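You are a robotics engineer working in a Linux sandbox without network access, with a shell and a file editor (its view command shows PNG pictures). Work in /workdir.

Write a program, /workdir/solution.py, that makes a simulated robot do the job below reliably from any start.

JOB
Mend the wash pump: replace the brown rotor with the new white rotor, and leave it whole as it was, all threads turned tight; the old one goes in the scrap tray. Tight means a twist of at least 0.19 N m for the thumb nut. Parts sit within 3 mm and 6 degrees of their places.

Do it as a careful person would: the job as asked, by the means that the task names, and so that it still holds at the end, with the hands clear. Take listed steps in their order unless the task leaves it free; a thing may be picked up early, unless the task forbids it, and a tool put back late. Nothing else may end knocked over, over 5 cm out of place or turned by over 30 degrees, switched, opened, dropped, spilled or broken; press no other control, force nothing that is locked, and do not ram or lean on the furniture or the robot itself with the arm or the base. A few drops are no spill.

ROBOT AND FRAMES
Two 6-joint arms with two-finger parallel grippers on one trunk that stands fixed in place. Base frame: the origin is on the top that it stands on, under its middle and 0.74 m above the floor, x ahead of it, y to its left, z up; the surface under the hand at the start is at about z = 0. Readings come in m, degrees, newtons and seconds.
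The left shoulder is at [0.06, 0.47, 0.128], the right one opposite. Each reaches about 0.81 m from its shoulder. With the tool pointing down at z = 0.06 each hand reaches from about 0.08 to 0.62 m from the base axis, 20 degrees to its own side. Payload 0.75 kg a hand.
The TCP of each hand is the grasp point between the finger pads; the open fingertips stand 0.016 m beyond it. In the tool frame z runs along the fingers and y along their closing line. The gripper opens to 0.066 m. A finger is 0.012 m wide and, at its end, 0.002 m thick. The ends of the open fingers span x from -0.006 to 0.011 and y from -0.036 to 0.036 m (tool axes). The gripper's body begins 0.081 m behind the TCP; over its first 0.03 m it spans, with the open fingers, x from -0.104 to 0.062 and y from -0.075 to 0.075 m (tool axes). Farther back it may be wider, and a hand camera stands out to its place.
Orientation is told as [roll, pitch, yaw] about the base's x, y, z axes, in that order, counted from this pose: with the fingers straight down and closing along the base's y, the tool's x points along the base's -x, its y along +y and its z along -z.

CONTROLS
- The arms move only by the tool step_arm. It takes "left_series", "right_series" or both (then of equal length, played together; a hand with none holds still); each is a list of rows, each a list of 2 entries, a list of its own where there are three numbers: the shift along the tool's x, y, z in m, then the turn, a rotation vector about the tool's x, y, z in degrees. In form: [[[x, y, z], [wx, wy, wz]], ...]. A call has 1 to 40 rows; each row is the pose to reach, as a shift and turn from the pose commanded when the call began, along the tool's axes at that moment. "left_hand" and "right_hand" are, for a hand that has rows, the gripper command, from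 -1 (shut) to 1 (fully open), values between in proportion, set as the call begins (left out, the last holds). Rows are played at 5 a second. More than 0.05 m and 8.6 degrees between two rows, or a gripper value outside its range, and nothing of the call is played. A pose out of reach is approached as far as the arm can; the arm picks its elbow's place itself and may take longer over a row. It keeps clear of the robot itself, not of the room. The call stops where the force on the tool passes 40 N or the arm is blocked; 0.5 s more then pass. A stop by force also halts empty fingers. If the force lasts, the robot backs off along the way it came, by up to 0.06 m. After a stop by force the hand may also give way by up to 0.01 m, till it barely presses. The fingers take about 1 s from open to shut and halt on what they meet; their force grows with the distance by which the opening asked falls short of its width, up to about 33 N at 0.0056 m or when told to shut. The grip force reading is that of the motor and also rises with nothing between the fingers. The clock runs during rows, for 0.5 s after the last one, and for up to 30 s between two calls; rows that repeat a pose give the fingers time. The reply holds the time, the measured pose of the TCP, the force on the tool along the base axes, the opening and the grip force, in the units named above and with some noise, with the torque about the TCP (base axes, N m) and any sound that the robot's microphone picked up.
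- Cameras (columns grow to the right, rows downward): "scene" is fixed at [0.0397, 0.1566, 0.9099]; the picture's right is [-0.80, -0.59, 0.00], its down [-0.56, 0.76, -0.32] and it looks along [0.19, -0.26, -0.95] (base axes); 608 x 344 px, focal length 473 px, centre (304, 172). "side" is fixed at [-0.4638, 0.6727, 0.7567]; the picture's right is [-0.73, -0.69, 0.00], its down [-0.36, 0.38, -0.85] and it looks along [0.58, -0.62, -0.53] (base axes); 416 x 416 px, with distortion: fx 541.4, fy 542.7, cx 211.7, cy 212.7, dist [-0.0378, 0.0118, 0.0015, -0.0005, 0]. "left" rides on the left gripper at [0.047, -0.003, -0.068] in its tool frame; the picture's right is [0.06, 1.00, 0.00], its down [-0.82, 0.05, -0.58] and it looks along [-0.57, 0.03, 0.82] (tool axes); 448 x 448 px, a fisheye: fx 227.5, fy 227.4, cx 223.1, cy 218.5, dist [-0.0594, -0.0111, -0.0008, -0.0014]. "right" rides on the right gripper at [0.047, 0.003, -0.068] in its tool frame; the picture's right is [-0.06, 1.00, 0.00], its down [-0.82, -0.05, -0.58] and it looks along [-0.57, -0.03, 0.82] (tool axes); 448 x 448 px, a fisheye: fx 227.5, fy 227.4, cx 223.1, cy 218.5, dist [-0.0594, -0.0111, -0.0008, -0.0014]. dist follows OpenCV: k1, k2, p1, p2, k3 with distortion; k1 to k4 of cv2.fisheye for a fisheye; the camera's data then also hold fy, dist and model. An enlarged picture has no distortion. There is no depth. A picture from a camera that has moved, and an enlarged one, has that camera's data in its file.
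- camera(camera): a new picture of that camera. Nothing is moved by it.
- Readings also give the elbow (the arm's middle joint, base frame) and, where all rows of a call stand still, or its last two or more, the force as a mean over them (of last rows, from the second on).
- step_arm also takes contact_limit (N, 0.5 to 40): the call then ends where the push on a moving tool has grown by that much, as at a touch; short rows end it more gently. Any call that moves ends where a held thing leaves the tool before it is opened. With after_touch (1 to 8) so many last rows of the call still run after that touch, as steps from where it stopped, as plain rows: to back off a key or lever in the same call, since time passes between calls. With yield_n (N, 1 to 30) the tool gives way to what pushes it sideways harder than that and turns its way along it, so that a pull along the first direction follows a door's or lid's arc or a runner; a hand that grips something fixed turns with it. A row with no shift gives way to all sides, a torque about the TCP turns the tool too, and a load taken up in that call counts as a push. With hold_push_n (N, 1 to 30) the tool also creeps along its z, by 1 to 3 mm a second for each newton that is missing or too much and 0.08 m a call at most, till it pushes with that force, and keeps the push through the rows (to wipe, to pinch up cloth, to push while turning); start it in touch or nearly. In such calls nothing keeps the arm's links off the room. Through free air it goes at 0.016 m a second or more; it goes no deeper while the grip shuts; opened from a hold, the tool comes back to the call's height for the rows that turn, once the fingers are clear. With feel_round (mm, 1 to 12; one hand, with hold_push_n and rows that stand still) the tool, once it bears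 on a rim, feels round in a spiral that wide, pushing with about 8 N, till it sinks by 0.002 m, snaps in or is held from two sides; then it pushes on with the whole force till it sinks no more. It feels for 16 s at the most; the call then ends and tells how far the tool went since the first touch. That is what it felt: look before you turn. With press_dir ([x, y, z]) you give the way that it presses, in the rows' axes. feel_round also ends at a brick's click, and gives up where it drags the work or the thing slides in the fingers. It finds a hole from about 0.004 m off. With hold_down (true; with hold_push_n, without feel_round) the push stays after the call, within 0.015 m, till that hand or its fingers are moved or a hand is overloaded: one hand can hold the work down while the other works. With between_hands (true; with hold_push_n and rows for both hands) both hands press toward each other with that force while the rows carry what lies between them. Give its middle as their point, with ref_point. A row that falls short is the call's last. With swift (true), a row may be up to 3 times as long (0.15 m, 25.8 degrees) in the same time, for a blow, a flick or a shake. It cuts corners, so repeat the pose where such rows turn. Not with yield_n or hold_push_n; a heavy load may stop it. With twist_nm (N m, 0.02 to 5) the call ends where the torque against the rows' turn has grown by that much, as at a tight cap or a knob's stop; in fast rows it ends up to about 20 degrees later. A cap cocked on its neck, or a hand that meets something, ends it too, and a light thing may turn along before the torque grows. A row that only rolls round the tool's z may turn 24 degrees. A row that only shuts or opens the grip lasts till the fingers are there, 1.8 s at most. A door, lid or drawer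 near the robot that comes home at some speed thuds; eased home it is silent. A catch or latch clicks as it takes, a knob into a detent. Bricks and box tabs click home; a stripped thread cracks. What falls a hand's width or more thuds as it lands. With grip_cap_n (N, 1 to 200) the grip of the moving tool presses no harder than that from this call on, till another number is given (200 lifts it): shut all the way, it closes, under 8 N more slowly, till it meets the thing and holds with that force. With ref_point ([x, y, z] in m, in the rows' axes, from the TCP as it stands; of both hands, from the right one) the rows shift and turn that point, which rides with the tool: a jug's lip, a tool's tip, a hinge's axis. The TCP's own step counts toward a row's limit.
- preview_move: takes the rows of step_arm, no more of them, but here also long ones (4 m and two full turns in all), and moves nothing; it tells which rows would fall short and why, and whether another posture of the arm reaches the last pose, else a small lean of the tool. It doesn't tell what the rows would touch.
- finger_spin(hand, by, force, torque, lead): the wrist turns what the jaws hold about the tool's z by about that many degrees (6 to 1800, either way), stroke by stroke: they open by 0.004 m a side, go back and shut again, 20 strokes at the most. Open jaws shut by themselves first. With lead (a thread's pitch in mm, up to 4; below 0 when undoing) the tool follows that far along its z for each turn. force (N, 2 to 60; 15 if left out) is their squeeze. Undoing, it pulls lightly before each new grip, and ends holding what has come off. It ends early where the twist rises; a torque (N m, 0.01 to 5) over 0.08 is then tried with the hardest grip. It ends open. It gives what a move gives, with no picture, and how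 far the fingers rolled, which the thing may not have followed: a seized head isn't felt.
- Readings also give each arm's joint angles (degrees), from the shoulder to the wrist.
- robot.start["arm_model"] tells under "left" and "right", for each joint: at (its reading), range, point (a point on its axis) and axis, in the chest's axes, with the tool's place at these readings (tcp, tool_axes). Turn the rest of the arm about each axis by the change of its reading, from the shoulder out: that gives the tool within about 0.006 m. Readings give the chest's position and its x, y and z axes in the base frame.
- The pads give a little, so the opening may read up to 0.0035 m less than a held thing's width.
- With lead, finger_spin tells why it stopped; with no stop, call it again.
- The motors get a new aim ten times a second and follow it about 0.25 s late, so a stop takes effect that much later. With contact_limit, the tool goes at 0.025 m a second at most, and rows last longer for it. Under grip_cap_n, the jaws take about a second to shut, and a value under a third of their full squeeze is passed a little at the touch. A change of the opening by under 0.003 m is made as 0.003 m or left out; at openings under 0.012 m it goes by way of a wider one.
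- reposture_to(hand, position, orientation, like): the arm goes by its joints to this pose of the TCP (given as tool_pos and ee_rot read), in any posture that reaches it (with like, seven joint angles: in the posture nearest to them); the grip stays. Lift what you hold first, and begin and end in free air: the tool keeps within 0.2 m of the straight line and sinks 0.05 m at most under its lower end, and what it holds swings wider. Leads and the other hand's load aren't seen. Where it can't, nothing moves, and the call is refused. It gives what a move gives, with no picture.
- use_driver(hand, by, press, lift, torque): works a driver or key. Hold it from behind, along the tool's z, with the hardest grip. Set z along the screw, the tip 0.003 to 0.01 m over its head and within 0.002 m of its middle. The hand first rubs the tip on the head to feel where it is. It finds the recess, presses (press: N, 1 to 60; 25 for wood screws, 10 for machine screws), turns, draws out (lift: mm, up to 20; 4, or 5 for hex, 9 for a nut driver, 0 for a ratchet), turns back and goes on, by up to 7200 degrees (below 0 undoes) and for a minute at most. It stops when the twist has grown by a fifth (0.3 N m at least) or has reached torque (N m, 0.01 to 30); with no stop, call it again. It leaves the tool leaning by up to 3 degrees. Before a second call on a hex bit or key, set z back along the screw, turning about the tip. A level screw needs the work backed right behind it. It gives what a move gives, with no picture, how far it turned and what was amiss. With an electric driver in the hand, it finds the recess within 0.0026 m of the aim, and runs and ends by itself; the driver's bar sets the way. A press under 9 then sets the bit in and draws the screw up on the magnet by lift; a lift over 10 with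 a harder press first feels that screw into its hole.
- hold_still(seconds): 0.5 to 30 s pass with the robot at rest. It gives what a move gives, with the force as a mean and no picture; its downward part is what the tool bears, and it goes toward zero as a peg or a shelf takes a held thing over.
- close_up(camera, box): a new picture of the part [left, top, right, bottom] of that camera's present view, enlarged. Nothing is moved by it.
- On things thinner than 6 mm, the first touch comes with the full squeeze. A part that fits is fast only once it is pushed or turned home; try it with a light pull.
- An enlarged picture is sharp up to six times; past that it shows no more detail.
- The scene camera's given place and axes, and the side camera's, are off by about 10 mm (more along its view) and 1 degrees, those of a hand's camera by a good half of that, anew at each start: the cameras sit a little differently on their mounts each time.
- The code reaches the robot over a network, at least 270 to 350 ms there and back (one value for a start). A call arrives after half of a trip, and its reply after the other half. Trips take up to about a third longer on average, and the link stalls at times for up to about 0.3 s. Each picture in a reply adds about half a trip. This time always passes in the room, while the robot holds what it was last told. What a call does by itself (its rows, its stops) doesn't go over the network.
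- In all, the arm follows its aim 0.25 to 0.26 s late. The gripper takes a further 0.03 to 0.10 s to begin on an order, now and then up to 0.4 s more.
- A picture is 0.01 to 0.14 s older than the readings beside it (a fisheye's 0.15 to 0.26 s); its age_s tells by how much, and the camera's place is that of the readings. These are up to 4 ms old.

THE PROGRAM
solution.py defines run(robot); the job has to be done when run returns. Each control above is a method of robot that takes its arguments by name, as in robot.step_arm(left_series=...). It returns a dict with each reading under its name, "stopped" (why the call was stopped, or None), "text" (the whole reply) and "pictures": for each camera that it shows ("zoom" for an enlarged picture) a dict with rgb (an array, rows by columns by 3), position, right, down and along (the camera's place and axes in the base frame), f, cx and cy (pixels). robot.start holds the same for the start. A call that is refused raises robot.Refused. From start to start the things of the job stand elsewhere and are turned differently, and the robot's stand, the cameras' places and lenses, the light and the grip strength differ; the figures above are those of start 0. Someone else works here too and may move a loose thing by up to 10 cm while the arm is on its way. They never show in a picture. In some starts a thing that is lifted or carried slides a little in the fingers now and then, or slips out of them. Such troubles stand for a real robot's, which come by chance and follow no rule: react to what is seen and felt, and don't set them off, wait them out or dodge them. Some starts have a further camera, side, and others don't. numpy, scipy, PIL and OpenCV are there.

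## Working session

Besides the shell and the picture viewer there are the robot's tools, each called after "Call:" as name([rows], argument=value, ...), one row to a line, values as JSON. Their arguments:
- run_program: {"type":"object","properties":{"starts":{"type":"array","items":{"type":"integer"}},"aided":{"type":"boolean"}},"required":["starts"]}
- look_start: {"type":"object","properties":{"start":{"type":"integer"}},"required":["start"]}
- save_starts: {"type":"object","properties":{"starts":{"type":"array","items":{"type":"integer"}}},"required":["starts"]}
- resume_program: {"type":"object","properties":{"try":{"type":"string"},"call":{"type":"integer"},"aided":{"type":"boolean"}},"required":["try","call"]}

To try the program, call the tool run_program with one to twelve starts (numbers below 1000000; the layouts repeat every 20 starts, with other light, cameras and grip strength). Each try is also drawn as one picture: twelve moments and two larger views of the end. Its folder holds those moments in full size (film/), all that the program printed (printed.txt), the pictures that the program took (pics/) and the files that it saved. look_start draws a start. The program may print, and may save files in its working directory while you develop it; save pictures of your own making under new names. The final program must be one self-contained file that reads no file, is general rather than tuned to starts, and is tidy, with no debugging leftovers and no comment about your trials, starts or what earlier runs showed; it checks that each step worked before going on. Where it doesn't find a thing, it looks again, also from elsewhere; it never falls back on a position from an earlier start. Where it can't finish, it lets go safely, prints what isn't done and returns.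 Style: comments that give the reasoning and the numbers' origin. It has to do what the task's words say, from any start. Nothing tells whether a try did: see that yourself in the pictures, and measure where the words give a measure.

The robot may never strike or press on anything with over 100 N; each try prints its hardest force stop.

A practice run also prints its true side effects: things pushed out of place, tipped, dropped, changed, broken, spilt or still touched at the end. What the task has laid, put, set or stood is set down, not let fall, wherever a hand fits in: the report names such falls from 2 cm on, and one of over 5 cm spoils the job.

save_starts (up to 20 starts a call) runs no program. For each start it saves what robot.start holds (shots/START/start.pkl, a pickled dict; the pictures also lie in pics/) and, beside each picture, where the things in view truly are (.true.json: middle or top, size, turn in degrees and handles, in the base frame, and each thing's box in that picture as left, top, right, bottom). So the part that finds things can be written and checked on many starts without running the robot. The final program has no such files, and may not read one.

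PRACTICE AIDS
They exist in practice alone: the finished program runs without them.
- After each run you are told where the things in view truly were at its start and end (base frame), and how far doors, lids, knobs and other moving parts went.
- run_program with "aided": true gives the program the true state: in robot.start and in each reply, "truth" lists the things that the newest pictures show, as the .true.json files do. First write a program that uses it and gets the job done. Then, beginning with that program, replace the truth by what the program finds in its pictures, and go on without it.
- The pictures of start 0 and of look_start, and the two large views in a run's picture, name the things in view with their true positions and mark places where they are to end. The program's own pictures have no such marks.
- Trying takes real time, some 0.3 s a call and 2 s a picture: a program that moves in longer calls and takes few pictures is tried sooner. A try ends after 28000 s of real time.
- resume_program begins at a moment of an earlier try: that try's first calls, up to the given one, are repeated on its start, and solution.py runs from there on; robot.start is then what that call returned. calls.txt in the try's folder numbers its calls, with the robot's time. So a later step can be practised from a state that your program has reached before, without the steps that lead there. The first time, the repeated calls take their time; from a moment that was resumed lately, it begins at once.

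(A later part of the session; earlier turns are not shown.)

```bash
cd /workdir && ls && wc -l src/*.py dev/*.py && cat src/10_geometry.py src/20_picture.py
```

```text
dev
pics
runs
shots
solution.py
src
start0
summ.py
    87 src/10_geometry.py
   267 src/20_picture.py
   224 src/30_parts.py
   293 src/40_arm.py
   133 src/50_bench.py
   202 src/60_job.py
   345 src/70_mend.py
    33 dev/ba0.py
    59 dev/base.py
    20 dev/c1.py
    19 dev/e1.py
    34 dev/e2.py
    16 dev/e3.py
    22 dev/e4.py
    13 dev/e5.py
    16 dev/e6.py
    17 dev/e7.py
    57 dev/e8.py
    22 dev/kin.py
    11 dev/lay.py
     5 dev/lp.py
     3 dev/m1.py
    15 dev/m2.py
    11 dev/m3.py
    10 dev/m4.py
    40 dev/m5.py
    18 dev/m6.py
    11 dev/mont.py
    39 dev/rig.py
    55 dev/rig2.py
    43 dev/rig3.py
    36 dev/t1.py
    16 dev/t2.py
    15 dev/t3.py
    16 dev/t4.py
    31 dev/t5.py
    18 dev/t6.py
    48 dev/t7.py
    27 dev/t8.py
    11 dev/t9.py
    56 dev/tools.py
    13 dev/track.py
  2427 total
import cv2
import numpy as np
from scipy.spatial.transform import Rotation

# ---------------------------------------------------------------------------
# Frames. Lengths are in mm and angles in degrees; a pose is a 4 x 4 matrix.
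# ---------------------------------------------------------------------------

UP = np.array([0.0, 0.0, 1.0])
FINGERS_DOWN = np.diag([-1.0, 1.0, -1.0])   # the tool's axes at roll = pitch = yaw = 0


def turn(vector):
    return cv2.Rodrigues(np.radians(np.array(vector, float)))[0]


def turn_vector(matrix):
    return Rotation.from_matrix(matrix[:3, :3]).as_rotvec(degrees=True)


def pose(place=(0, 0, 0), axes=np.eye(3)):
    matrix = np.eye(4)
    matrix[:3, :3], matrix[:3, 3] = axes, place
    return matrix


def inverse(matrix):
    return pose(-matrix[:3, :3].T @ matrix[:3, 3], matrix[:3, :3].T)


def carry(matrix, points):
    return np.asarray(points, float) @ matrix[:3, :3].T + matrix[:3, 3]


def nudge(six):
    """The pose for a shift and a rotation vector."""
    return pose(six[:3], turn(six[3:]))


def six_of(matrix):
    return np.r_[matrix[:3, 3], turn_vector(matrix)]


def gap(target, actual):
    """The shift and the turn, in the outer frame's axes, that lead from one pose to another."""
    return np.r_[target[:3, 3] - actual[:3, 3], turn_vector(target[:3, :3] @ actual[:3, :3].T)]


def bridged(matrix, six):
    return pose(matrix[:3, 3] + six[:3], turn(six[3:]) @ matrix[:3, :3])


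def pointing_down(place, yaw=0.0):
    return pose(place, turn([0, 0, yaw]) @ FINGERS_DOWN)


def shifted(matrix, by):
    return pose(matrix[:3, 3] + by, matrix[:3, :3])


def upright(place, yaw=0.0):
    return pose(place, turn([0, 0, yaw]))


def yaw_of(matrix):
    """The yaw of a part or of a tool that points down; both have y level."""
    return np.degrees(np.arctan2(-matrix[0, 1], matrix[1, 1]))


def tilt_of(matrix):
    return np.degrees(np.arccos(min(1.0, abs(matrix[2, 2]))))


def unit(vectors):
    vectors = np.asarray(vectors, float)
    return vectors / (np.linalg.norm(vectors, axis=-1, keepdims=True) + 1e-12)


def length(vector):
    return float(np.linalg.norm(vector))


def swing(start, end):
    """The shortest rotation that takes one direction to another."""
    axis = np.cross(start, end)
    return turn(unit(axis) * np.degrees(np.arctan2(length(axis), np.dot(start, end))))


# ---------------------------------------------------------------------------
# Pictures, and fitting a known outline to their edges.
# ---------------------------------------------------------------------------

# Each edge is sought in the mix of red, green and blue that shows it best.
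LIGHT, YELLOW, RED, BLUE = range(4)
MIXES = np.array([[1 / 3, 1 / 3, 1 / 3], [0.5, 0.5, -1], [1, -1, 0], [-1, 0, 1]], np.float32)


def bench_grey(rgb):
    """The colour of the grey bench, which fills much of any wide picture."""
    pixels = rgb[::3, ::3].reshape(-1, 3).astype(float)
    top = pixels.max(1)
    grey = pixels[(top > 60) & (top - pixels.min(1) < 0.2 * top)]
    return np.median(grey, axis=0) if len(grey) > 50 else np.full(3, 120.0)


class Picture:
    """A picture in units of the bench's grey, with its lens."""

    def __init__(self, data, grey):
        self.rgb = (data["rgb"] / grey).astype(np.float32)
        self.mixes = self.rgb @ MIXES.T
        self.size = np.array(self.rgb.shape[1::-1])
        self.told = pose(1000 * np.asarray(data["position"]),
                         turn(turn_vector(np.stack([data[k] for k in ("right", "down", "along")], 1))))
        self.focal = np.array([data["f"], data.get("fy", data["f"])])
        self.centre = np.array([data["cx"], data["cy"]]) - 0.5   # pixel centres lie at halves
        self.fisheye = data["dist"] if data.get("model") == "fisheye" else None
        self.pose = self.told   # where the camera truly was, as far as that is known

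    def bend(self, angle):
        k = self.fisheye
        return angle * (1 + k[0] * angle ** 2 + k[1] * angle ** 4 + k[2] * angle ** 6 + k[3] * angle ** 8)

    def pixels(self, points):
        """Where points in the camera's frame appear."""
        points = np.asarray(points, float)
        if self.fisheye is None:
            flat = points[..., :2] / np.maximum(points[..., 2:], 1e-3)
        else:
            out = np.linalg.norm(points[..., :2], axis=-1, keepdims=True) + 1e-9
            angle = np.arctan2(out, points[..., 2:])
            flat = points[..., :2] / out * np.where(angle < 1.15, self.bend(angle), 9.0)   # 66 degrees: the lens's rim
        return flat * self.focal + self.centre

    def rays(self, pixels):
        """The directions, in the camera's frame, that pixels look along."""
        flat = (np.asarray(pixels, float) - self.centre) / self.focal
        if self.fisheye is None:
            return unit(np.concatenate([flat, np.ones_like(flat[..., :1])], -1))
        angles = np.linspace(0, 1.3, 200)
        angle = np.interp(np.linalg.norm(flat, axis=-1, keepdims=True), self.bend(angles), angles)
        return np.concatenate([unit(flat) * np.sin(angle), np.cos(angle)], -1)

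    def inside(self, pixels, border=2):
        return ((pixels >= border) & (pixels <= self.size - 1 - border)).all(-1)

    def sample(self, image, pixels):
        grid = pixels.reshape(len(pixels), -1, 2).astype(np.float32)
        values = cv2.remap(image, grid[..., 0], grid[..., 1], cv2.INTER_LINEAR, borderMode=cv2.BORDER_REPLICATE)
        return values.reshape(pixels.shape[:-1] + image.shape[2:])

    def read(self, image, points):
        """An image's values at points of the room, and which of these are in view."""
        pixels = self.pixels(carry(inverse(self.pose), points))
        return self.sample(image, pixels), self.inside(pixels)

    def tint(self, name):
        """1 where the picture has a colour, else 0. Hues are taken relative to brightness."""
        light, _, red, blue = np.moveaxis(cv2.GaussianBlur(self.mixes, (0, 0), 0.6), -1, 0)
        warm, red = -blue / (light + 0.03), red / (light + 0.03)
        return {"yellow": (warm > 0.7) & (red < 0.6 * warm),    # brass, the label and the tray: warm 1.2
                "red": (red > 0.45) & (red > 0.6 * warm),       # the motor's coil: red 0.8
                "tan": (warm > 0.3) & (warm < 0.9) & (red < 0.6 * warm),
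                "blue": warm < -0.35,
                "white": (light > 1.2) & (np.abs(warm) < 0.25),
                "black": (light < 0.45) & (np.abs(warm) < 0.4),
                "grey": (light > 0.5) & (light < 1.3) & (np.abs(warm) < 0.2) & (np.abs(red) < 0.12)
                }[name].astype(np.float32)


# An outline is an array with a row for each edge point: its place, the edge's
# direction, the direction to the side where the mix is higher, the mix, the
# least step that counts as an edge, and 1 if either side may be the higher.

def edge_rows(points, along, higher, mix, step, either=False):
    rows = np.zeros((len(points), 12))
    rows[:, :3], rows[:, 3:6], rows[:, 6:9], rows[:, 9:] = points, along, higher, (mix, step, either)
    return rows


def line(start, end, higher, mix=LIGHT, step=0.1, either=False, spacing=2.0):
    start, end = np.array(start, float), np.array(end, float)
    count = max(2, int(length(end - start) / spacing))
    points = start + np.outer((np.arange(count) + 0.5) / count, end - start)
    return edge_rows(points, unit(end - start), higher, mix, step, either)


def circle(centre, radius, inner, mix=LIGHT, step=0.1, count=60, toward=None, span=90):
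    """A level circle. inner is +1 where its inside is higher, -1 where lower, 0 if not known.

    With toward, only the arc within span degrees of that direction is given.
    """
    angles = np.arange(count) * 2 * np.pi / count
    out = np.stack([np.cos(angles), np.sin(angles), 0 * angles], 1)
    if toward is not None:
        out = out[out[:, :2] @ unit(toward[:2]) >= np.cos(np.radians(span))]
    return edge_rows(centre + radius * out, np.cross(UP, out), -out * (inner or 1), mix, step, inner == 0)


def flanks(start, end, radius, eye, inner, mix=LIGHT, step=0.1):
    """The two sides of a rod as the eye sees them."""
    start, end = np.array(start, float), np.array(end, float)
    axis = unit(end - start)
    to_eye = eye - start - axis * (axis @ (eye - start))
    rows = [np.zeros((0, 12))]
    for side in (-1, 1) if length(to_eye) > 1.3 * radius else ():
        out = turn(axis * side * np.degrees(np.arccos(radius / length(to_eye)))) @ unit(to_eye)
        rows.append(line(start + radius * out, end + radius * out, -out * (inner or 1), mix, step, inner == 0, 1.5))
    return np.vstack(rows)


def drum(radius, low, high, eye, inner, mix=LIGHT, step=0.1, y=0.0):
    """The silhouette of an upright cylinder: the far rim of a face that shows, else its near rim."""
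    to_eye = eye - (0, y, 0)
    wall = np.degrees(np.arccos(min(1.0, radius / (length(to_eye[:2]) + 1e-6))))
    rows = [flanks((0, y, low), (0, y, high), radius, eye, inner, mix, step)]
    for z, shows in ((low, eye[2] < low), (high, eye[2] > high)):
        rows.append(circle((0, y, z), radius, inner, mix, step, int(20 + 2.5 * radius),
                           -to_eye if shows else to_eye, 180 - wall if shows else wall))
    return np.vstack(rows)


def hidden(points, eye, solids, beyond=False):
    """Which points lie behind solids, or with beyond, in front of them.

    Solids are upright slabs with round ends: (x0, y0, x1, y1, radius, low, high).
    """
    covered = np.zeros(len(points), bool)
    ray = 130 * unit(points - eye if beyond else eye - points)   # no part of the pump is farther from another
    rise = np.where(np.abs(ray[:, 2]) < 1e-6, 1e-6, ray[:, 2])
    for x0, y0, x1, y1, radius, low, high in solids:
        ends = np.clip((np.array([[low], [high]]) - points[:, 2]) / rise, 0, 1)
        shares = np.linspace(ends[0], ends[1], 16)
        flat = points[:, :2] + shares[..., None] * ray[:, :2] - (x0, y0)
        spine = np.array([x1 - x0, y1 - y0], float)
        flat = flat - np.clip(flat @ spine / (spine @ spine + 1e-9), 0, 1)[..., None] * spine
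        covered |= (np.linalg.norm(flat, axis=-1).min(0) < radius) & (np.abs(ends[1] - ends[0]) > 1e-4)
    return covered


def distances(points, solids):
    """How far points lie outside solids."""
    least = np.full(len(points), np.inf)
    for x0, y0, x1, y1, radius, low, high in solids:
        flat, spine = points[:, :2] - (x0, y0), np.array([x1 - x0, y1 - y0], float)
        flat = flat - np.clip(flat @ spine / (spine @ spine + 1e-9), 0, 1)[:, None] * spine
        outside = np.stack([np.linalg.norm(flat, axis=1) - radius, np.maximum(low - points[:, 2], points[:, 2] - high)])
        least = np.minimum(least, np.linalg.norm(np.maximum(outside, 0), axis=0) + np.minimum(outside.max(0), 0))
    return least


def in_picture(picture, rows, view):
    """Pixels of an outline under the pose view, and the normals toward the higher side."""
    points = carry(view, rows[:, :3])
    pixels = picture.pixels(points)
    along = unit(picture.pixels(points + 0.1 * rows[:, 3:6] @ view[:3, :3].T) - pixels)
    higher = picture.pixels(points + 0.1 * rows[:, 6:9] @ view[:3, :3].T) - pixels
    normals = along[:, ::-1] * (1, -1)
    return pixels, normals * np.sign((normals * higher).sum(1))[:, None]


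def best_shift(picture, rows, view, reach):
    """The shift in the picture, within reach pixels, that lays most of an outline on edges."""
    pixels, normals = in_picture(picture, rows, view)
    smooth = cv2.GaussianBlur(picture.mixes, (0, 0), 1.5)
    slopes = [cv2.Sobel(smooth, cv2.CV_32F, *order, ksize=3, scale=0.5) for order in ((1, 0), (0, 1))]
    steps = np.arange(-reach, reach + 1, 2 if reach > 12 else 1)
    shifts = np.stack(np.meshgrid(steps, steps), -1).reshape(-1, 2)
    votes = np.zeros(len(shifts))
    for pixel, normal, (mix, step, either) in zip(pixels, normals, rows[:, 9:]):
        at = np.rint(pixel + shifts).astype(int)
        seen = picture.inside(at)
        x, y = at[seen].T
        rise = normal[0] * slopes[0][y, x, int(mix)] + normal[1] * slopes[1][y, x, int(mix)]
        beside = np.abs(normal[1] * slopes[0][y, x, int(mix)] - normal[0] * slopes[1][y, x, int(mix)])
        votes[seen] += np.clip(((np.abs(rise) if either else rise) - 1.5 * beside) / (2 * step), 0, 1)
    votes *= 1 - 0.1 * (shifts ** 2).sum(1) / reach ** 2   # of two like places, the nearer
    return shifts[np.argmax(votes)]


def nearest_edges(picture, rows, pixels, normals, spread):
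    """How far along each normal the edge lies, and whether there is one."""
    offsets = np.arange(-2.5 * spread - 2, 2.5 * spread + 2.01, 0.5)
    along = normals[:, ::-1] * (1, -1)
    grid = pixels[:, None] + offsets[:, None] * normals[:, None]
    values = sum(picture.sample(picture.mixes, grid + k * along[:, None]) for k in (-1, 0, 1)) / 3
    values = np.take_along_axis(values, rows[:, 9].astype(int)[:, None, None], 2)[..., 0]
    rises = (values[:, 6:] + values[:, 5:-1] - values[:, 1:-5] - values[:, :-6]) / 2
    rises = np.where(rows[:, 11:] > 0, np.abs(rises), rises) / rows[:, 10:11]
    before, here, after = rises[:, :-2], rises[:, 1:-1], rises[:, 2:]
    offsets = offsets[4:-4]
    worth = np.where((here >= before) & (here > after) & (here > 1), np.sqrt(np.abs(here)), 0)
    best = np.argmax(worth * np.exp(-0.5 * (offsets / spread) ** 2), 1)
    pick = np.arange(len(rows)), best
    vertex = 0.5 * (before[pick] - after[pick]) / np.minimum(before[pick] - 2 * here[pick] + after[pick], -1e-6)
    return offsets[best] + 0.5 * np.clip(vertex, -1, 1), worth[pick] > 0


class Fit:
    """The pose of a known outline in the camera's frame.

    outline(view) gives the edge points that can be seen under that pose. slack
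    tells how far off the guess may be (shift and turn in the part's own axes,
    one standard deviation). The guess is first moved bodily by up to reach
    pixels, then drawn to ever nearer edges by robust least squares. The true
    edges may stray from the outline by rough millimetres, as a knurl does.
    """

    def __init__(self, picture, outline, guess, slack, reach, rough):
        self.view, self.share, self.count = guess, 0.0, 0
        stray = max(1.0, rough * picture.focal[0] / length(guess[:3, 3]))
        self.doubt = np.array(slack, float)
        prior = np.diag(1 / np.maximum(self.doubt, 1e-4) ** 2)
        state = np.zeros(6)
        for spread in ([None, 8] if reach else []) + [max(spread, 1.5 * stray - 0.5) for spread in (6, 4, 3, 2, 1.5, 1, 1)]:
            rows = outline(self.view)
            pixels, normals = in_picture(picture, rows, self.view)
            seen = picture.inside(pixels, 3)
            if seen.sum() < 8:
                self.share = 0.0
                return
            rows, pixels, normals = rows[seen], pixels[seen], normals[seen]
            if spread is None:
                gaps, found = normals @ best_shift(picture, rows, self.view, reach), np.ones(len(rows), bool)
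            else:
                gaps, found = nearest_edges(picture, rows, pixels, normals, spread)
            targets = pixels + gaps[:, None] * normals

            def misses(six):
                return ((picture.pixels(carry(guess @ nudge(six), rows[:, :3])) - targets) * normals).sum(1)

            for _ in range(4):
                miss = misses(state)
                slope = np.stack([(misses(state + 1e-3 * e) - miss) / 1e-3 for e in np.eye(6)], 1)
                # Neighbouring points share their errors, so each counts as good to about a pixel.
                weight = found / (1 + (miss / (0.5 * (spread or 99))) ** 2) / (spread or 3) ** 2
                normal = slope.T @ (weight[:, None] * slope) + prior
                state = state - np.linalg.solve(normal, slope.T @ (weight * miss) + prior @ state)
            self.view = guess @ nudge(state)
            self.rows, self.targets, self.miss = rows, targets, misses(state)
            self.matched = found & (np.abs(self.miss) < 1.2 * stray)
            self.count, self.share = int(self.matched.sum()), float(self.matched.mean())
            self.covariance = np.linalg.inv(normal)
            self.doubt = np.sqrt(np.diag(self.covariance))


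def best_fit(picture, outline, guess, slack, reach=0, depths=(0,), rough=0.1):
    """A fit that is sought farther afield, and from nearer and farther guesses, while too few edges match."""
    best = Fit(picture, outline, guess, slack, 0, rough)
    for depth in depths:
        if best.share < 0.8 and (reach or depth):
            fit = Fit(picture, outline, shifted(guess, depth * unit(guess[:3, 3])), slack, reach, rough)
            best = fit if fit.share > best.share else best
    return best
```

```bash
cd /workdir && cat src/30_parts.py
```

```text
# ---------------------------------------------------------------------------
# The fingers and the pump's parts, as measured from enlarged pictures.
# ---------------------------------------------------------------------------

TIP = 15.0   # how far the fingertips stand beyond the TCP


def finger_outline(width):
    """The end of each finger and the two edges that run back from it, in the tool's frame."""
    rows = []
    for side in (-1, 1):
        y = side * width / 2
        rows += [line((-1, y, TIP), (7.3, y, TIP), (0, -side, 0), spacing=0.6),
                 line((-2.2, y + 0.1 * side, TIP - 1), (-9.7, y + 2.13 * side, TIP - 22), (0, -side, 0), spacing=1),
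                 line((8.33, y + 2.38 * side, TIP - 1), (12.55, y + 11.35 * side, TIP - 22), (1, 0, 0), spacing=1)]
    return np.vstack(rows)


def behind_fingers(points, width):
    """Which points, in the tool's frame with the eye's place first, the fingers hide."""
    eye, points = points[0], points[1:]
    covered = np.zeros(len(points), bool)
    for z in np.arange(TIP + 0.5, -45, -2.0):
        back = TIP - z
        x, y, _ = (eye + (points - eye) * ((z - eye[2]) / np.maximum(points[:, 2:] - eye[2], 1e-3))).T
        covered |= ((points[:, 2] > z) & (x > -3 - 0.36 * back) & (x < 9.3 + 0.2 * back)
                    & (np.abs(y) > width / 2 - 0.8 + 0.1 * back) & (np.abs(y) < width / 2 + 3.2 + 0.45 * back))
    return covered


def hand_points(width):
    """Points all over the fingers, the camera and the gripper's body, in the tool's frame."""
    points = []
    for back in np.arange(0, 96, 6):
        inner, outer = width / 2 + 0.1 * back, min(width / 2 + 2.5 + 0.43 * back, 75)
        points += [(x, side * y, TIP - back) for side in (-1, 1) for y in (inner, (inner + outer) / 2, outer)
                   for x in np.linspace(-2 - 0.36 * back, 8.3 + 0.2 * back, 3)]
    points += [(x, y, z) for x in (32, 47, 64) for y in (-15, 0, 15) for z in (-60, -72)]
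    points += [(x, y, -81) for x in np.linspace(-104, 62, 15) for y in np.linspace(-75, 75, 13)]
    points += [(x, y, z) for x in np.linspace(-104, 70, 6) for y in np.linspace(-75, 75, 6) for z in (-111, -150)]
    return np.array(points)


class Thing:
    """Something with known edges and a known bulk, and the pose at which it was last seen."""

    solids = []
    rough = 0.1   # how far its true edges stray from the outline

    def __init__(self, name, pose=None):
        self.name, self.pose = name, pose

    def edges(self, eye):
        raise NotImplementedError

    def outline(self, eye):
        rows = self.edges(eye)
        cores = [(*spine, radius - 0.8, low + 0.8, high - 0.8) for *spine, radius, low, high in self.solids]
        return rows[~hidden(rows[:, :3], eye, cores)]

    def refined(self, picture, view):
        return view

    def skin(self, margin=0.0):
        """Points round the rims of the solids."""
        round_about = circle((0, 0, 0), 1, 1, count=16)[:, :3]
        return np.vstack([(x, y, z) + (radius + margin) * round_about for x0, y0, x1, y1, radius, low, high in self.solids
                          for x, y in {(x0, y0), (x1, y1)} for z in (low, high)])


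class Plate(Thing):
    """The fixed plate with its cradle. The origin is on the bench under the rotor, x toward the outlet."""

    solids = [(-66, y, 66, y, 9, 0, 8) for y in np.linspace(-66, 66, 12)] + [(-28, y, 28, y, 9, 0, 26) for y in (-36, 36)]

    def outline(self, eye):
        """The yellow label, the four screws and the black cradle."""
        rows = [line((-73.2, -50, 8), (-73.2, 50, 8), (1, 0, 0), YELLOW, 0.25),
                line((-61.1, -50, 8), (-61.1, 50, 8), (-1, 0, 0), YELLOW, 0.25)]
        for side in (-1, 1):
            rows.append(line((-72, 50 * side, 8), (-63, 50 * side, 8), (0, -side, 0), YELLOW, 0.25, spacing=1))
            z = 8 if side * eye[1] > 44.6 else 26   # the foot of a wall that faces the eye, else its top
            rows.append(line((-36, 44.6 * side, z), (36, 44.6 * side, z), (0, side, 0), LIGHT, 0.15))
            for end in (-1, 1):
                rows.append(circle((66 * end, 66 * side, 8.5), 4.05, -1, LIGHT, 0.08, 24))
                z = 8 if end * eye[0] > 36.6 else 26
                rows.append(line((36.6 * end, 32 * side, z), (36.6 * end, 44 * side, z), (end, 0, 0), LIGHT, 0.15, spacing=1))
        return np.vstack(rows)


STUDS = (52.0, -52.0)   # their y on the motor


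class Motor(Thing):
    """The motor, which lies loose in the cradle with about 0.6 mm of play. Its frame is like the plate's."""

    solids = ([(0, 0, 0, 0, 31, 44, 58), (0, -52, 0, 52, 10, 52, 58), (0, 0, 0, 0, 18.2, 58, 63),
               (-40, -10, -40, 10, 10.5, 12, 42), (-25, -10, -25, 10, 10.5, 12, 42), (-60, -7, -60, 7, 4, 28, 32)]
              + [(0, y, 0, y, 3, 58, 102) for y in STUDS])

    def edges(self, eye):
        """The red seal, the sides of the red coil, and the studs."""
        rows = [circle((0, 0, 58), 27.63, 1, RED, 0.1, 70), circle((0, 0, 58), 24.97, -1, RED, 0.1, 70)]
        for y in STUDS:
            side = np.sign(y)
            if side * eye[1] < 17:
                rows.append(line((-46, 20.7 * side, 38.6), (-26, 20.7 * side, 38.6), (0, -side, 0), RED, 0.1, spacing=1))
            rows.append(flanks((0, y, 60), (0, y, 90), 2.85, eye, 0, LIGHT, 0.04))
        return np.vstack(rows)


class Stud(Thing):
    """The bright end of a stud, where it stands out of the black housing; the origin is in its tip."""

    solids = [(0, 0, 0, 0, 3, -12, 0)]

    def outline(self, eye):
        return np.vstack([flanks((0, 0, -11), (0, 0, -6), 2.95, eye, 1), flanks((0, 0, -6), (0, 0, -1), 2.95, eye, 1),
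                          circle((0, 0, -0.6), 2.9, 1, count=36, toward=-eye, span=80)])


class Part(Thing):
    """A part that comes off. Its frame has the origin in its foot and z up its axis.

    radius and height are those of the round body that the fingers take, waist is
    where their tips go, seat is the foot's height in the pump, and entry tells how
    far above its seat the part first meets what guides it.
    """

    symmetry = 0      # the least spin after which it looks the same; 0 for any
    squeeze = 25.0
    grip = None       # while it is held: its pose in the tool's frame

    @property
    def middle(self):
        return carry(self.pose, (0, 0, self.height / 2))

    @property
    def span(self):
        return np.linalg.norm(self.skin()[:, :2], axis=1).max()

    def hold(self, lean, spin):
        """The tool's pose in the part's frame, leaning about the line along which the fingers close."""
        axes = turn([0, 0, spin]) @ turn([0, -lean, 0]) @ FINGERS_DOWN
        return pose((0, 0, self.waist + 3), axes) @ pose((0, 0, 3 - TIP))


class Nut(Part):
    tint, radius, height, waist, seat, entry = "yellow", 12.2, 14, 6.5, 96, 6
    solids = [(0, 0, 0, 0, 12.2, 3, 14), (0, 0, 0, 0, 7, 0, 3)]
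    rough = 0.35

    def edges(self, eye):
        rows = [drum(12.2, 3.4, 13.5, eye, 1, YELLOW, 0.12)]
        if not 0 < eye[2] < 14:
            rows.append(circle((0, 0, 14 * (eye[2] > 0)), 3.2, -1, LIGHT, 0.03, 30))
        if eye[2] < 3:
            rows.append(drum(7, 0, 3, eye, 0, LIGHT, 0.03))
        return np.vstack(rows)


class Ring(Part):
    tint, radius, height, waist, seat, entry = "blue", 23.0, 25, 14, 58, 20
    solids = [(0, 0, 0, 0, 23, 0, 25)]
    symmetry = 60

    def edges(self, eye):
        rows = [drum(22.95, 0.2, 24.5, eye, 1, BLUE, 0.1)]
        if eye[2] > 25:
            rows.append(circle((0, 0, 25), 8.85, -1, LIGHT, 0.05, 50, eye, 100))
        elif eye[2] < 0:
            rows.append(circle((0, 0, 0), 19, -1, LIGHT, 0.05, 80, eye, 100))
        return np.vstack(rows)

    def refined(self, picture, view):
        """The spin, from the six dark windows in its wall; they are 19 degrees wide."""
        eye = inverse(view)[:3, 3]
        if length(eye[:2]) < 35:
            return view
        angles = np.degrees(np.arctan2(eye[1], eye[0])) + np.arange(-45, 45.1, 0.5)
        wall = np.array([[turn([0, 0, angle]) @ (23, 0, z) for z in (11, 13.5, 16)] for angle in angles])
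        shade = picture.sample(picture.mixes, picture.pixels(carry(view, wall)))[..., LIGHT].mean(1)
        rise = np.gradient(cv2.GaussianBlur(shade, (0, 0), 1.5).ravel())
        spins = np.arange(-30, 30, 0.5)
        off = (angles - spins[:, None]) % 60 - 30   # from the nearest window's middle
        votes = (np.exp(-(off - 9.5) ** 2 / 2) - np.exp(-(off + 9.5) ** 2 / 2)) @ rise
        return view @ upright((0, 0, 0), spins[np.argmax(votes)])


class Rotor(Part):
    radius, height, waist, seat, entry = 17.0, 46, 37, 32, 31
    solids = [(0, 0, 0, 0, 17, 32, 46), (0, 0, 0, 0, 9.5, 0, 32)]

    def __init__(self, name, tint):
        super().__init__(name)
        self.tint = tint

    def edges(self, eye):
        mix = LIGHT if self.tint == "white" else YELLOW
        rows = [drum(9.5, 0, 31, eye, -1, LIGHT, 0.08)]
        for z, shows in ((45.8, eye[2] > 46), (32.2, eye[2] < 32)):
            rows.append(circle((0, 0, z), 17, 1, mix, 0.04, 64, None if shows else eye, 60))
        if eye[2] > 46:
            rows.append(circle((0, 0, 45.8), 7.4, -1, LIGHT, 0.08, 44, eye, 120))
        return np.vstack(rows)


class Housing(Part):
    tint, radius, height, waist, seat, entry = "black", 14.6, 56, 41, 58, 44
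    solids = [(0, 0, 0, 0, 28.75, 0, 32), (0, 0, 0, 0, 14.9, 32, 56), (0, -52, 0, 52, 2, 0, 30),
              (20, -8.7, 52, -8.7, 9, 8, 25)] + [(0, y, 0, y, 8, 0, 32) for y in STUDS]
    symmetry = 360
    squeeze = 200.0

    def edges(self, eye):
        rows = np.vstack([drum(28.75, 0, 32, eye, -1), drum(14.85, 33, 55.5, eye, -1),
                          flanks((30, -8.7, 16.5), (52, -8.7, 16.5), 8.9, eye, -1)]
                         + [drum(8, 0, 31.8, eye, -1, y=y) for y in STUDS])
        # Black on black shows no edge, so leave out what has the housing itself behind it.
        cores = [(*spine, radius - 0.8, low + 0.8, high - 0.8) for *spine, radius, low, high in self.solids]
        return rows[~hidden(rows[:, :3], eye, cores, beyond=True)]
```

```bash
cd /workdir && cat src/40_arm.py
```

```text
# ---------------------------------------------------------------------------
# The arms.
# ---------------------------------------------------------------------------

class Trouble(Exception):
    """A step has not worked."""


class Link:
    """The robot's calls, with the newest readings kept."""

    def __init__(self, robot):
        self.robot, self.readings = robot, robot.start

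    def call(self, name, **arguments):
        reply = getattr(self.robot, name)(**arguments)
        if "left_tool_pos" in reply:
            self.readings = reply
        return reply


class Chain:
    """The arm as its motors report it. The third of the seven joints is a dummy."""

    JOINTS = [0, 1, 3, 4, 5, 6]

    def __init__(self, start, side):
        model, chest = start["arm_model"][side], 1000 * np.array(start["chest position"])
        self.at = np.array(model["at"])[self.JOINTS]
        self.range = np.array(model["range"])[self.JOINTS]
        self.points = 1000 * np.array(model["point"])[self.JOINTS] + chest
        self.axes = unit(np.array(model["axis"])[self.JOINTS])
        self.home = pose(1000 * np.array(model["tcp"]) + chest, turn(turn_vector(np.array(model["tool_axes"]).T)))

    def solve(self, angles):
        """The tool's pose, and its shift and turn per degree of each joint."""
        link, points, axes = np.eye(4), [], []
        for point, axis, angle in zip(self.points, self.axes, angles - self.at):
            points.append(carry(link, point))
            axes.append(link[:3, :3] @ axis)
            spin = turn(axis * angle)
            link = link @ pose(point - spin @ point, spin)
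        tool = link @ self.home
        return tool, np.vstack([np.radians(np.cross(axes, tool[:3, 3] - np.array(points))).T, np.array(axes).T])

    def angles_for(self, target, angles, tool_at=None):
        """Joint angles near the given ones that bring the tool to target, and the miss that is left."""
        for _ in range(30):
            tool, slopes = self.solve(angles)
            miss = gap(target, tool_at(angles) if tool_at else tool)
            if length(miss) < 0.003:
                break
            step = np.linalg.solve(slopes.T @ slopes + 0.002 * np.eye(6), slopes.T @ miss)
            angles = np.clip(angles + step * min(1, 25 / np.abs(step).max()), *self.range.T)
        return angles, length(miss)


# How far each joint's command can change before friction lets it move (degrees).
DEAD_BAND = np.array([0.45, 0.8, -0.85, 0.25, 0.35, 0.4])
# A shake that dies away from twice the dead band leaves each joint in its middle.
WIGGLE = np.linspace(2.0, 0.55, 22) * (-1) ** np.arange(22)

# What is not known of an arm at first, one standard deviation: six joint offsets,
# the sag at shoulder and elbow, where it stands, how its camera sits about the
# fingertips, and a last trim that holds only near the newest picture.
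DOUBTS = np.array([2.5, 0.6, 0.6, 3, 2, 2.5, 0.4, 0.3, 25, 25, 1.5,
                   0.3, 0.3, 0.4, 0.4, 0.4, 0.15, 0.5, 0.5, 0.5, 0.12, 0.12, 0.12])
TRIM = slice(17, 23)


class Arm:
    """One arm. Its poses are true ones, in the frame that the pump's plate fixes.

    The motors' readings are off by millimetres and degrees, but smoothly so. A
    Kalman filter learns the errors from each picture of the plate, and between
    pictures the corrected readings are good to a few tenths of a millimetre.
    """

    def __init__(self, link, side):
        self.link, self.side = link, side
        self.chain = Chain(link.robot.start, side)
        first = link.robot.start["pictures"][side]
        self.grey = bench_grey(first["rgb"])
        self.lens = Picture(first, self.grey)
        self.told_mount = inverse(self.reported()) @ self.lens.told
        self.finger_mount = self.told_mount
        self.errors, self.covariance = np.zeros(len(DOUBTS)), np.diag(DOUBTS ** 2)
        self.aim = self.reported()   # the commanded pose, from which rows are counted
        self.droop = np.zeros(6)     # what to add to the joints' command so that they arrive
        self.held = None
        self.learnt = False

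    # --- readings ---

    def reading(self, name):
        return self.link.readings[f"{self.side}_{name}"]

    def reported(self):
        axes = Rotation.from_euler("xyz", self.reading("ee_rot"), degrees=True).as_matrix()
        return pose(1000 * np.array(self.reading("tool_pos")), axes @ FINGERS_DOWN)

    def angles(self, reported=None):
        rounded = np.array(self.reading("joint angles"))[Chain.JOINTS]
        return self.chain.angles_for(self.reported() if reported is None else reported, rounded)[0]

    @property
    def width(self):
        return 1000 * self.reading("width")

    @property
    def tool(self):
        return self.tool_at(self.angles())

    @property
    def shoulder(self):
        return self.chain.points[1] + self.errors[8:11]

    # --- the true arm ---

    def tool_at(self, angles, errors=None):
        errors = self.errors if errors is None else errors
        levers = self.chain.solve(angles)[1][2, 1:3] / 6   # about 1 at the usual reach
        tool = self.chain.solve(angles + errors[:6] + np.r_[0, errors[6:8] * levers, 0, 0, 0])[0]
        return bridged(shifted(tool, errors[8:11]), errors[TRIM])

    def mount(self, errors=None):
        """The camera's pose in the tool's frame."""
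        errors = self.errors if errors is None else errors
        return pose((0, 0, TIP)) @ nudge(errors[11:17]) @ pose((0, 0, -TIP)) @ self.finger_mount

    def outward(self, place):
        """The bearing of a place from the shoulder: at that yaw the wrist is in the middle of its range."""
        return np.degrees(np.arctan2(place[1] - self.shoulder[1], place[0] - self.shoulder[0]))

    def wound(self, tool):
        """A tool's yaw, counted so that it never jumps within the wrist's range."""
        middle = self.outward(tool[:3, 3])
        return (yaw_of(swing(tool[:3, 2], -UP) @ tool[:3, :3]) - middle + 180) % 360 - 180 + middle

    def angles_for(self, target):
        """Joint angles for a true pose."""
        swung = self.outward(target[:3, 3]) - self.outward(self.chain.home[:3, 3])
        seed = self.chain.at.copy()
        seed[0] += swung / self.chain.axes[0, 2]
        seed[5] += (self.wound(target) - yaw_of(self.chain.home) - swung) / np.sign(self.chain.axes[5, 2])
        angles, miss = self.chain.angles_for(target, seed, self.tool_at)
        if miss > 0.1:
            raise Trouble(f"a place is out of the {self.side} arm's reach")
        return angles

    def reaches(self, target):
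        """Whether a pose can be taken with the elbow well bent and every joint off its stops."""
        wrist = length(carry(target, (0, 0, -105)) - self.shoulder)
        if not 170 < wrist < 588 or abs(self.wound(target) - self.outward(target[:3, 3])) > 158:
            return False
        try:
            angles = self.angles_for(target)
        except Trouble:
            return False
        return np.abs(angles[:, None] - self.chain.range).min() > 6

    def learn(self, picture, plate, fit):
        """Update the errors from a fit of the plate, whose pose is known."""
        self.errors[TRIM] = 0
        self.covariance[TRIM, :] = self.covariance[:, TRIM] = 0
        self.covariance[TRIM, TRIM] = np.diag(DOUBTS[TRIM] ** 2)

        def miss(errors):
            camera = self.tool_at(picture.angles, errors) @ self.mount(errors)
            return six_of(inverse(fit.view) @ inverse(camera) @ plate.pose)

        noise = 2 * fit.covariance + np.diag([0.05, 0.05, 0.1, 0.03, 0.03, 0.03]) ** 2
        errors = self.errors
        for _ in range(3):
            now = miss(errors)
            slopes = np.stack([(miss(errors + 0.01 * e) - now) / 0.01 for e in np.eye(len(errors))], 1)
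            gain = self.covariance @ slopes.T @ np.linalg.inv(slopes @ self.covariance @ slopes.T + noise)
            errors = self.errors - gain @ (now + slopes @ (self.errors - errors))
        self.errors, self.covariance = errors, self.covariance - gain @ slopes @ self.covariance
        self.learnt = True

    # --- the hand's camera ---

    def picture(self, points=None):
        """The whole fisheye view, or an enlargement that just holds the points."""
        if points is None:
            data = self.link.call("camera", camera=self.side)["pictures"][self.side]
            self.grey = bench_grey(data["rgb"])
        else:
            box = self.box_for(carry(inverse(self.tool @ self.mount()), points))
            data = self.link.call("close_up", camera=self.side, box=box)["pictures"]["zoom"]
        picture = Picture(data, self.grey)
        picture.angles = self.angles(picture.told @ inverse(self.told_mount))
        picture.pose = self.tool_at(picture.angles) @ self.mount()
        return picture

    def box_for(self, points):
        """The fisheye box whose undistorted enlargement spans points in the camera's frame."""
        flat = np.clip(points[:, :2] / np.maximum(points[:, 2:], 1), -1.45, 1.45)
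        middle, half = (flat.max(0) + flat.min(0)) / 2, max(np.ptp(flat, axis=0).max() / 2, 0.16)
        wanted = np.clip([middle - half, middle + half], -1.45, 1.45)
        box = self.lens.pixels(np.c_[wanted, [1, 1]])
        for _ in range(15):
            rim = np.stack(np.meshgrid(*np.linspace(*box, 5).T), -1).reshape(-1, 2)
            rays = self.lens.rays(rim)
            flat = rays[:, :2] / rays[:, 2:]
            spanned = np.array([flat.min(0), flat.max(0)])
            box += 0.5 * self.lens.focal * (np.arctan(wanted) - np.arctan(spanned))
        box[1] = np.maximum(box[1], box[0] + 20)
        return [int(v) for v in np.clip(np.rint(box), 0, self.lens.size).ravel()]

    # --- moves ---

    def send(self, rows, **options):
        """Play rows of shift and turn, 5 a second. Tells why the call was stopped, if it was."""
        series = [[(row[:3] / 1000).tolist(), row[3:].tolist()] for row in rows]
        stopped = self.link.call("step_arm", **{f"{self.side}_series": series}, **options)["stopped"]
        self.aim = self.reported() if stopped else self.aim @ nudge(rows[-1])
        if self.held:
            self.held.pose = self.tool @ self.held.grip
        return stopped

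    def play(self, commands, **options):
        stopped = self.send([six_of(inverse(self.aim) @ command) for command in commands], **options)
        if stopped:
            raise Trouble(f"the {self.side} arm was stopped: {stopped}")
        if self.held and self.width < 2 * self.held.radius - 8:
            raise Trouble(f"the {self.held.name} has slipped out of the fingers")

    def between(self, start, end, share):
        """A pose on the straight way; yaw and lean are blended apart, so that the wrist stays in its range."""
        leans = np.array([turn_vector(swing(-UP, tool[:3, 2])) for tool in (start, end)])
        weights = np.array([1 - share, share])
        level = pointing_down(weights @ [start[:3, 3], end[:3, 3]], weights @ [self.wound(start), self.wound(end)])
        return bridged(level, np.r_[0, 0, 0, weights @ leans])

    def move(self, *targets, speed=130.0, spin=38.0):
        """Go through true poses in straight lines, to within the friction's few millimetres."""
        commands, last = [], self.aim
        for target in targets:
            end = self.chain.solve(self.angles_for(target) + self.droop)[0]
            step = gap(self.between(last, end, 0.1), last)
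            count = int(np.ceil(50 * max(length(step[:3]) / speed, length(step[3:]) / spin) + 0.01))
            commands += [self.between(last, end, share) for share in np.arange(1, count + 1) / count] + [end]
            last = end
        for first in range(0, len(commands), 20):   # 20 rows turn by less than half a turn
            self.play(commands[first:first + 20])

    def shake_to(self, target, strength=1.0):
        """Go to a near pose with a dying shake, which undoes the joints' friction."""
        angles = self.angles_for(target)
        start = self.chain.angles_for(self.aim, self.angles())[0]
        end = angles + self.droop
        shares = np.minimum(1, np.arange(1, len(WIGGLE) + 2) / 8)
        commands = [self.chain.solve(start + share * (end - start) + strength * shake * DEAD_BAND)[0]
                    for share, shake in zip(shares, np.r_[WIGGLE, 0])]
        self.play(commands)
        return angles - self.angles()

    def glide(self, target, speed=20.0):
        """A short straight move with the friction made up for: good to about a millimetre sideways."""
        angles = self.angles_for(target)
        start, end = self.chain.angles_for(self.aim, self.angles())[0], angles + self.droop
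        way = length(self.chain.solve(end)[0][:3, 3] - self.aim[:3, 3])
        count = int(np.clip(2 * np.ceil(2.5 * way / speed), 4, 38))
        lead = 0.45 * np.abs(DEAD_BAND) * np.clip((end - start) / 0.15, -1, 1)
        path = [start + (end - start) * (k + 1) / count + lead + 0.7 * (-1) ** k * DEAD_BAND for k in range(count)]
        self.play([self.chain.solve(joints)[0] for joints in path + [end]])

    def settle(self, target, within=0.5, height=1.0, point=(0, 0, TIP), tries=7):
        """Bring a point of the tool to its place in free air; tells the sideways miss."""
        if length(gap(target, self.tool)) > 15:
            self.move(target)
        for attempt in range(tries):
            self.droop += (0.7 if attempt == 0 else 0.45) * self.shake_to(target)
            miss = carry(target, point) - carry(self.tool, point)
            if length(miss[:2]) < within * (1 + 0.1 * attempt) and abs(miss[2]) < height * (1 + 0.1 * attempt):
                break
        return length(miss[:2])

    def jaws(self, width, force):
        """The arguments that set the opening; 0 shuts the fingers on what they meet, with that force."""
        return {f"{self.side}_hand": float(np.clip(width / 33 - 1, -1, 1)), "grip_cap_n": force}

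    def fingers(self, width, force=200):
        if width == 0 or abs(width - self.width) > 3:
            self.send(np.zeros((8, 6)), **self.jaws(width, force))

    def roll(self, by, width, force=200, rise=0.0, pace=20.0, wait=6, **options):
        """Set the fingers, then turn the wrist alone: counterclockwise from above."""
        angles = np.r_[np.zeros(wait), np.linspace(0, by, int(np.ceil(abs(by) / pace)) + 1)[1:]]
        return self.send([np.array([0, 0, -rise, 0, 0, -angle]) for angle in angles], **self.jaws(width, force), **options)
```

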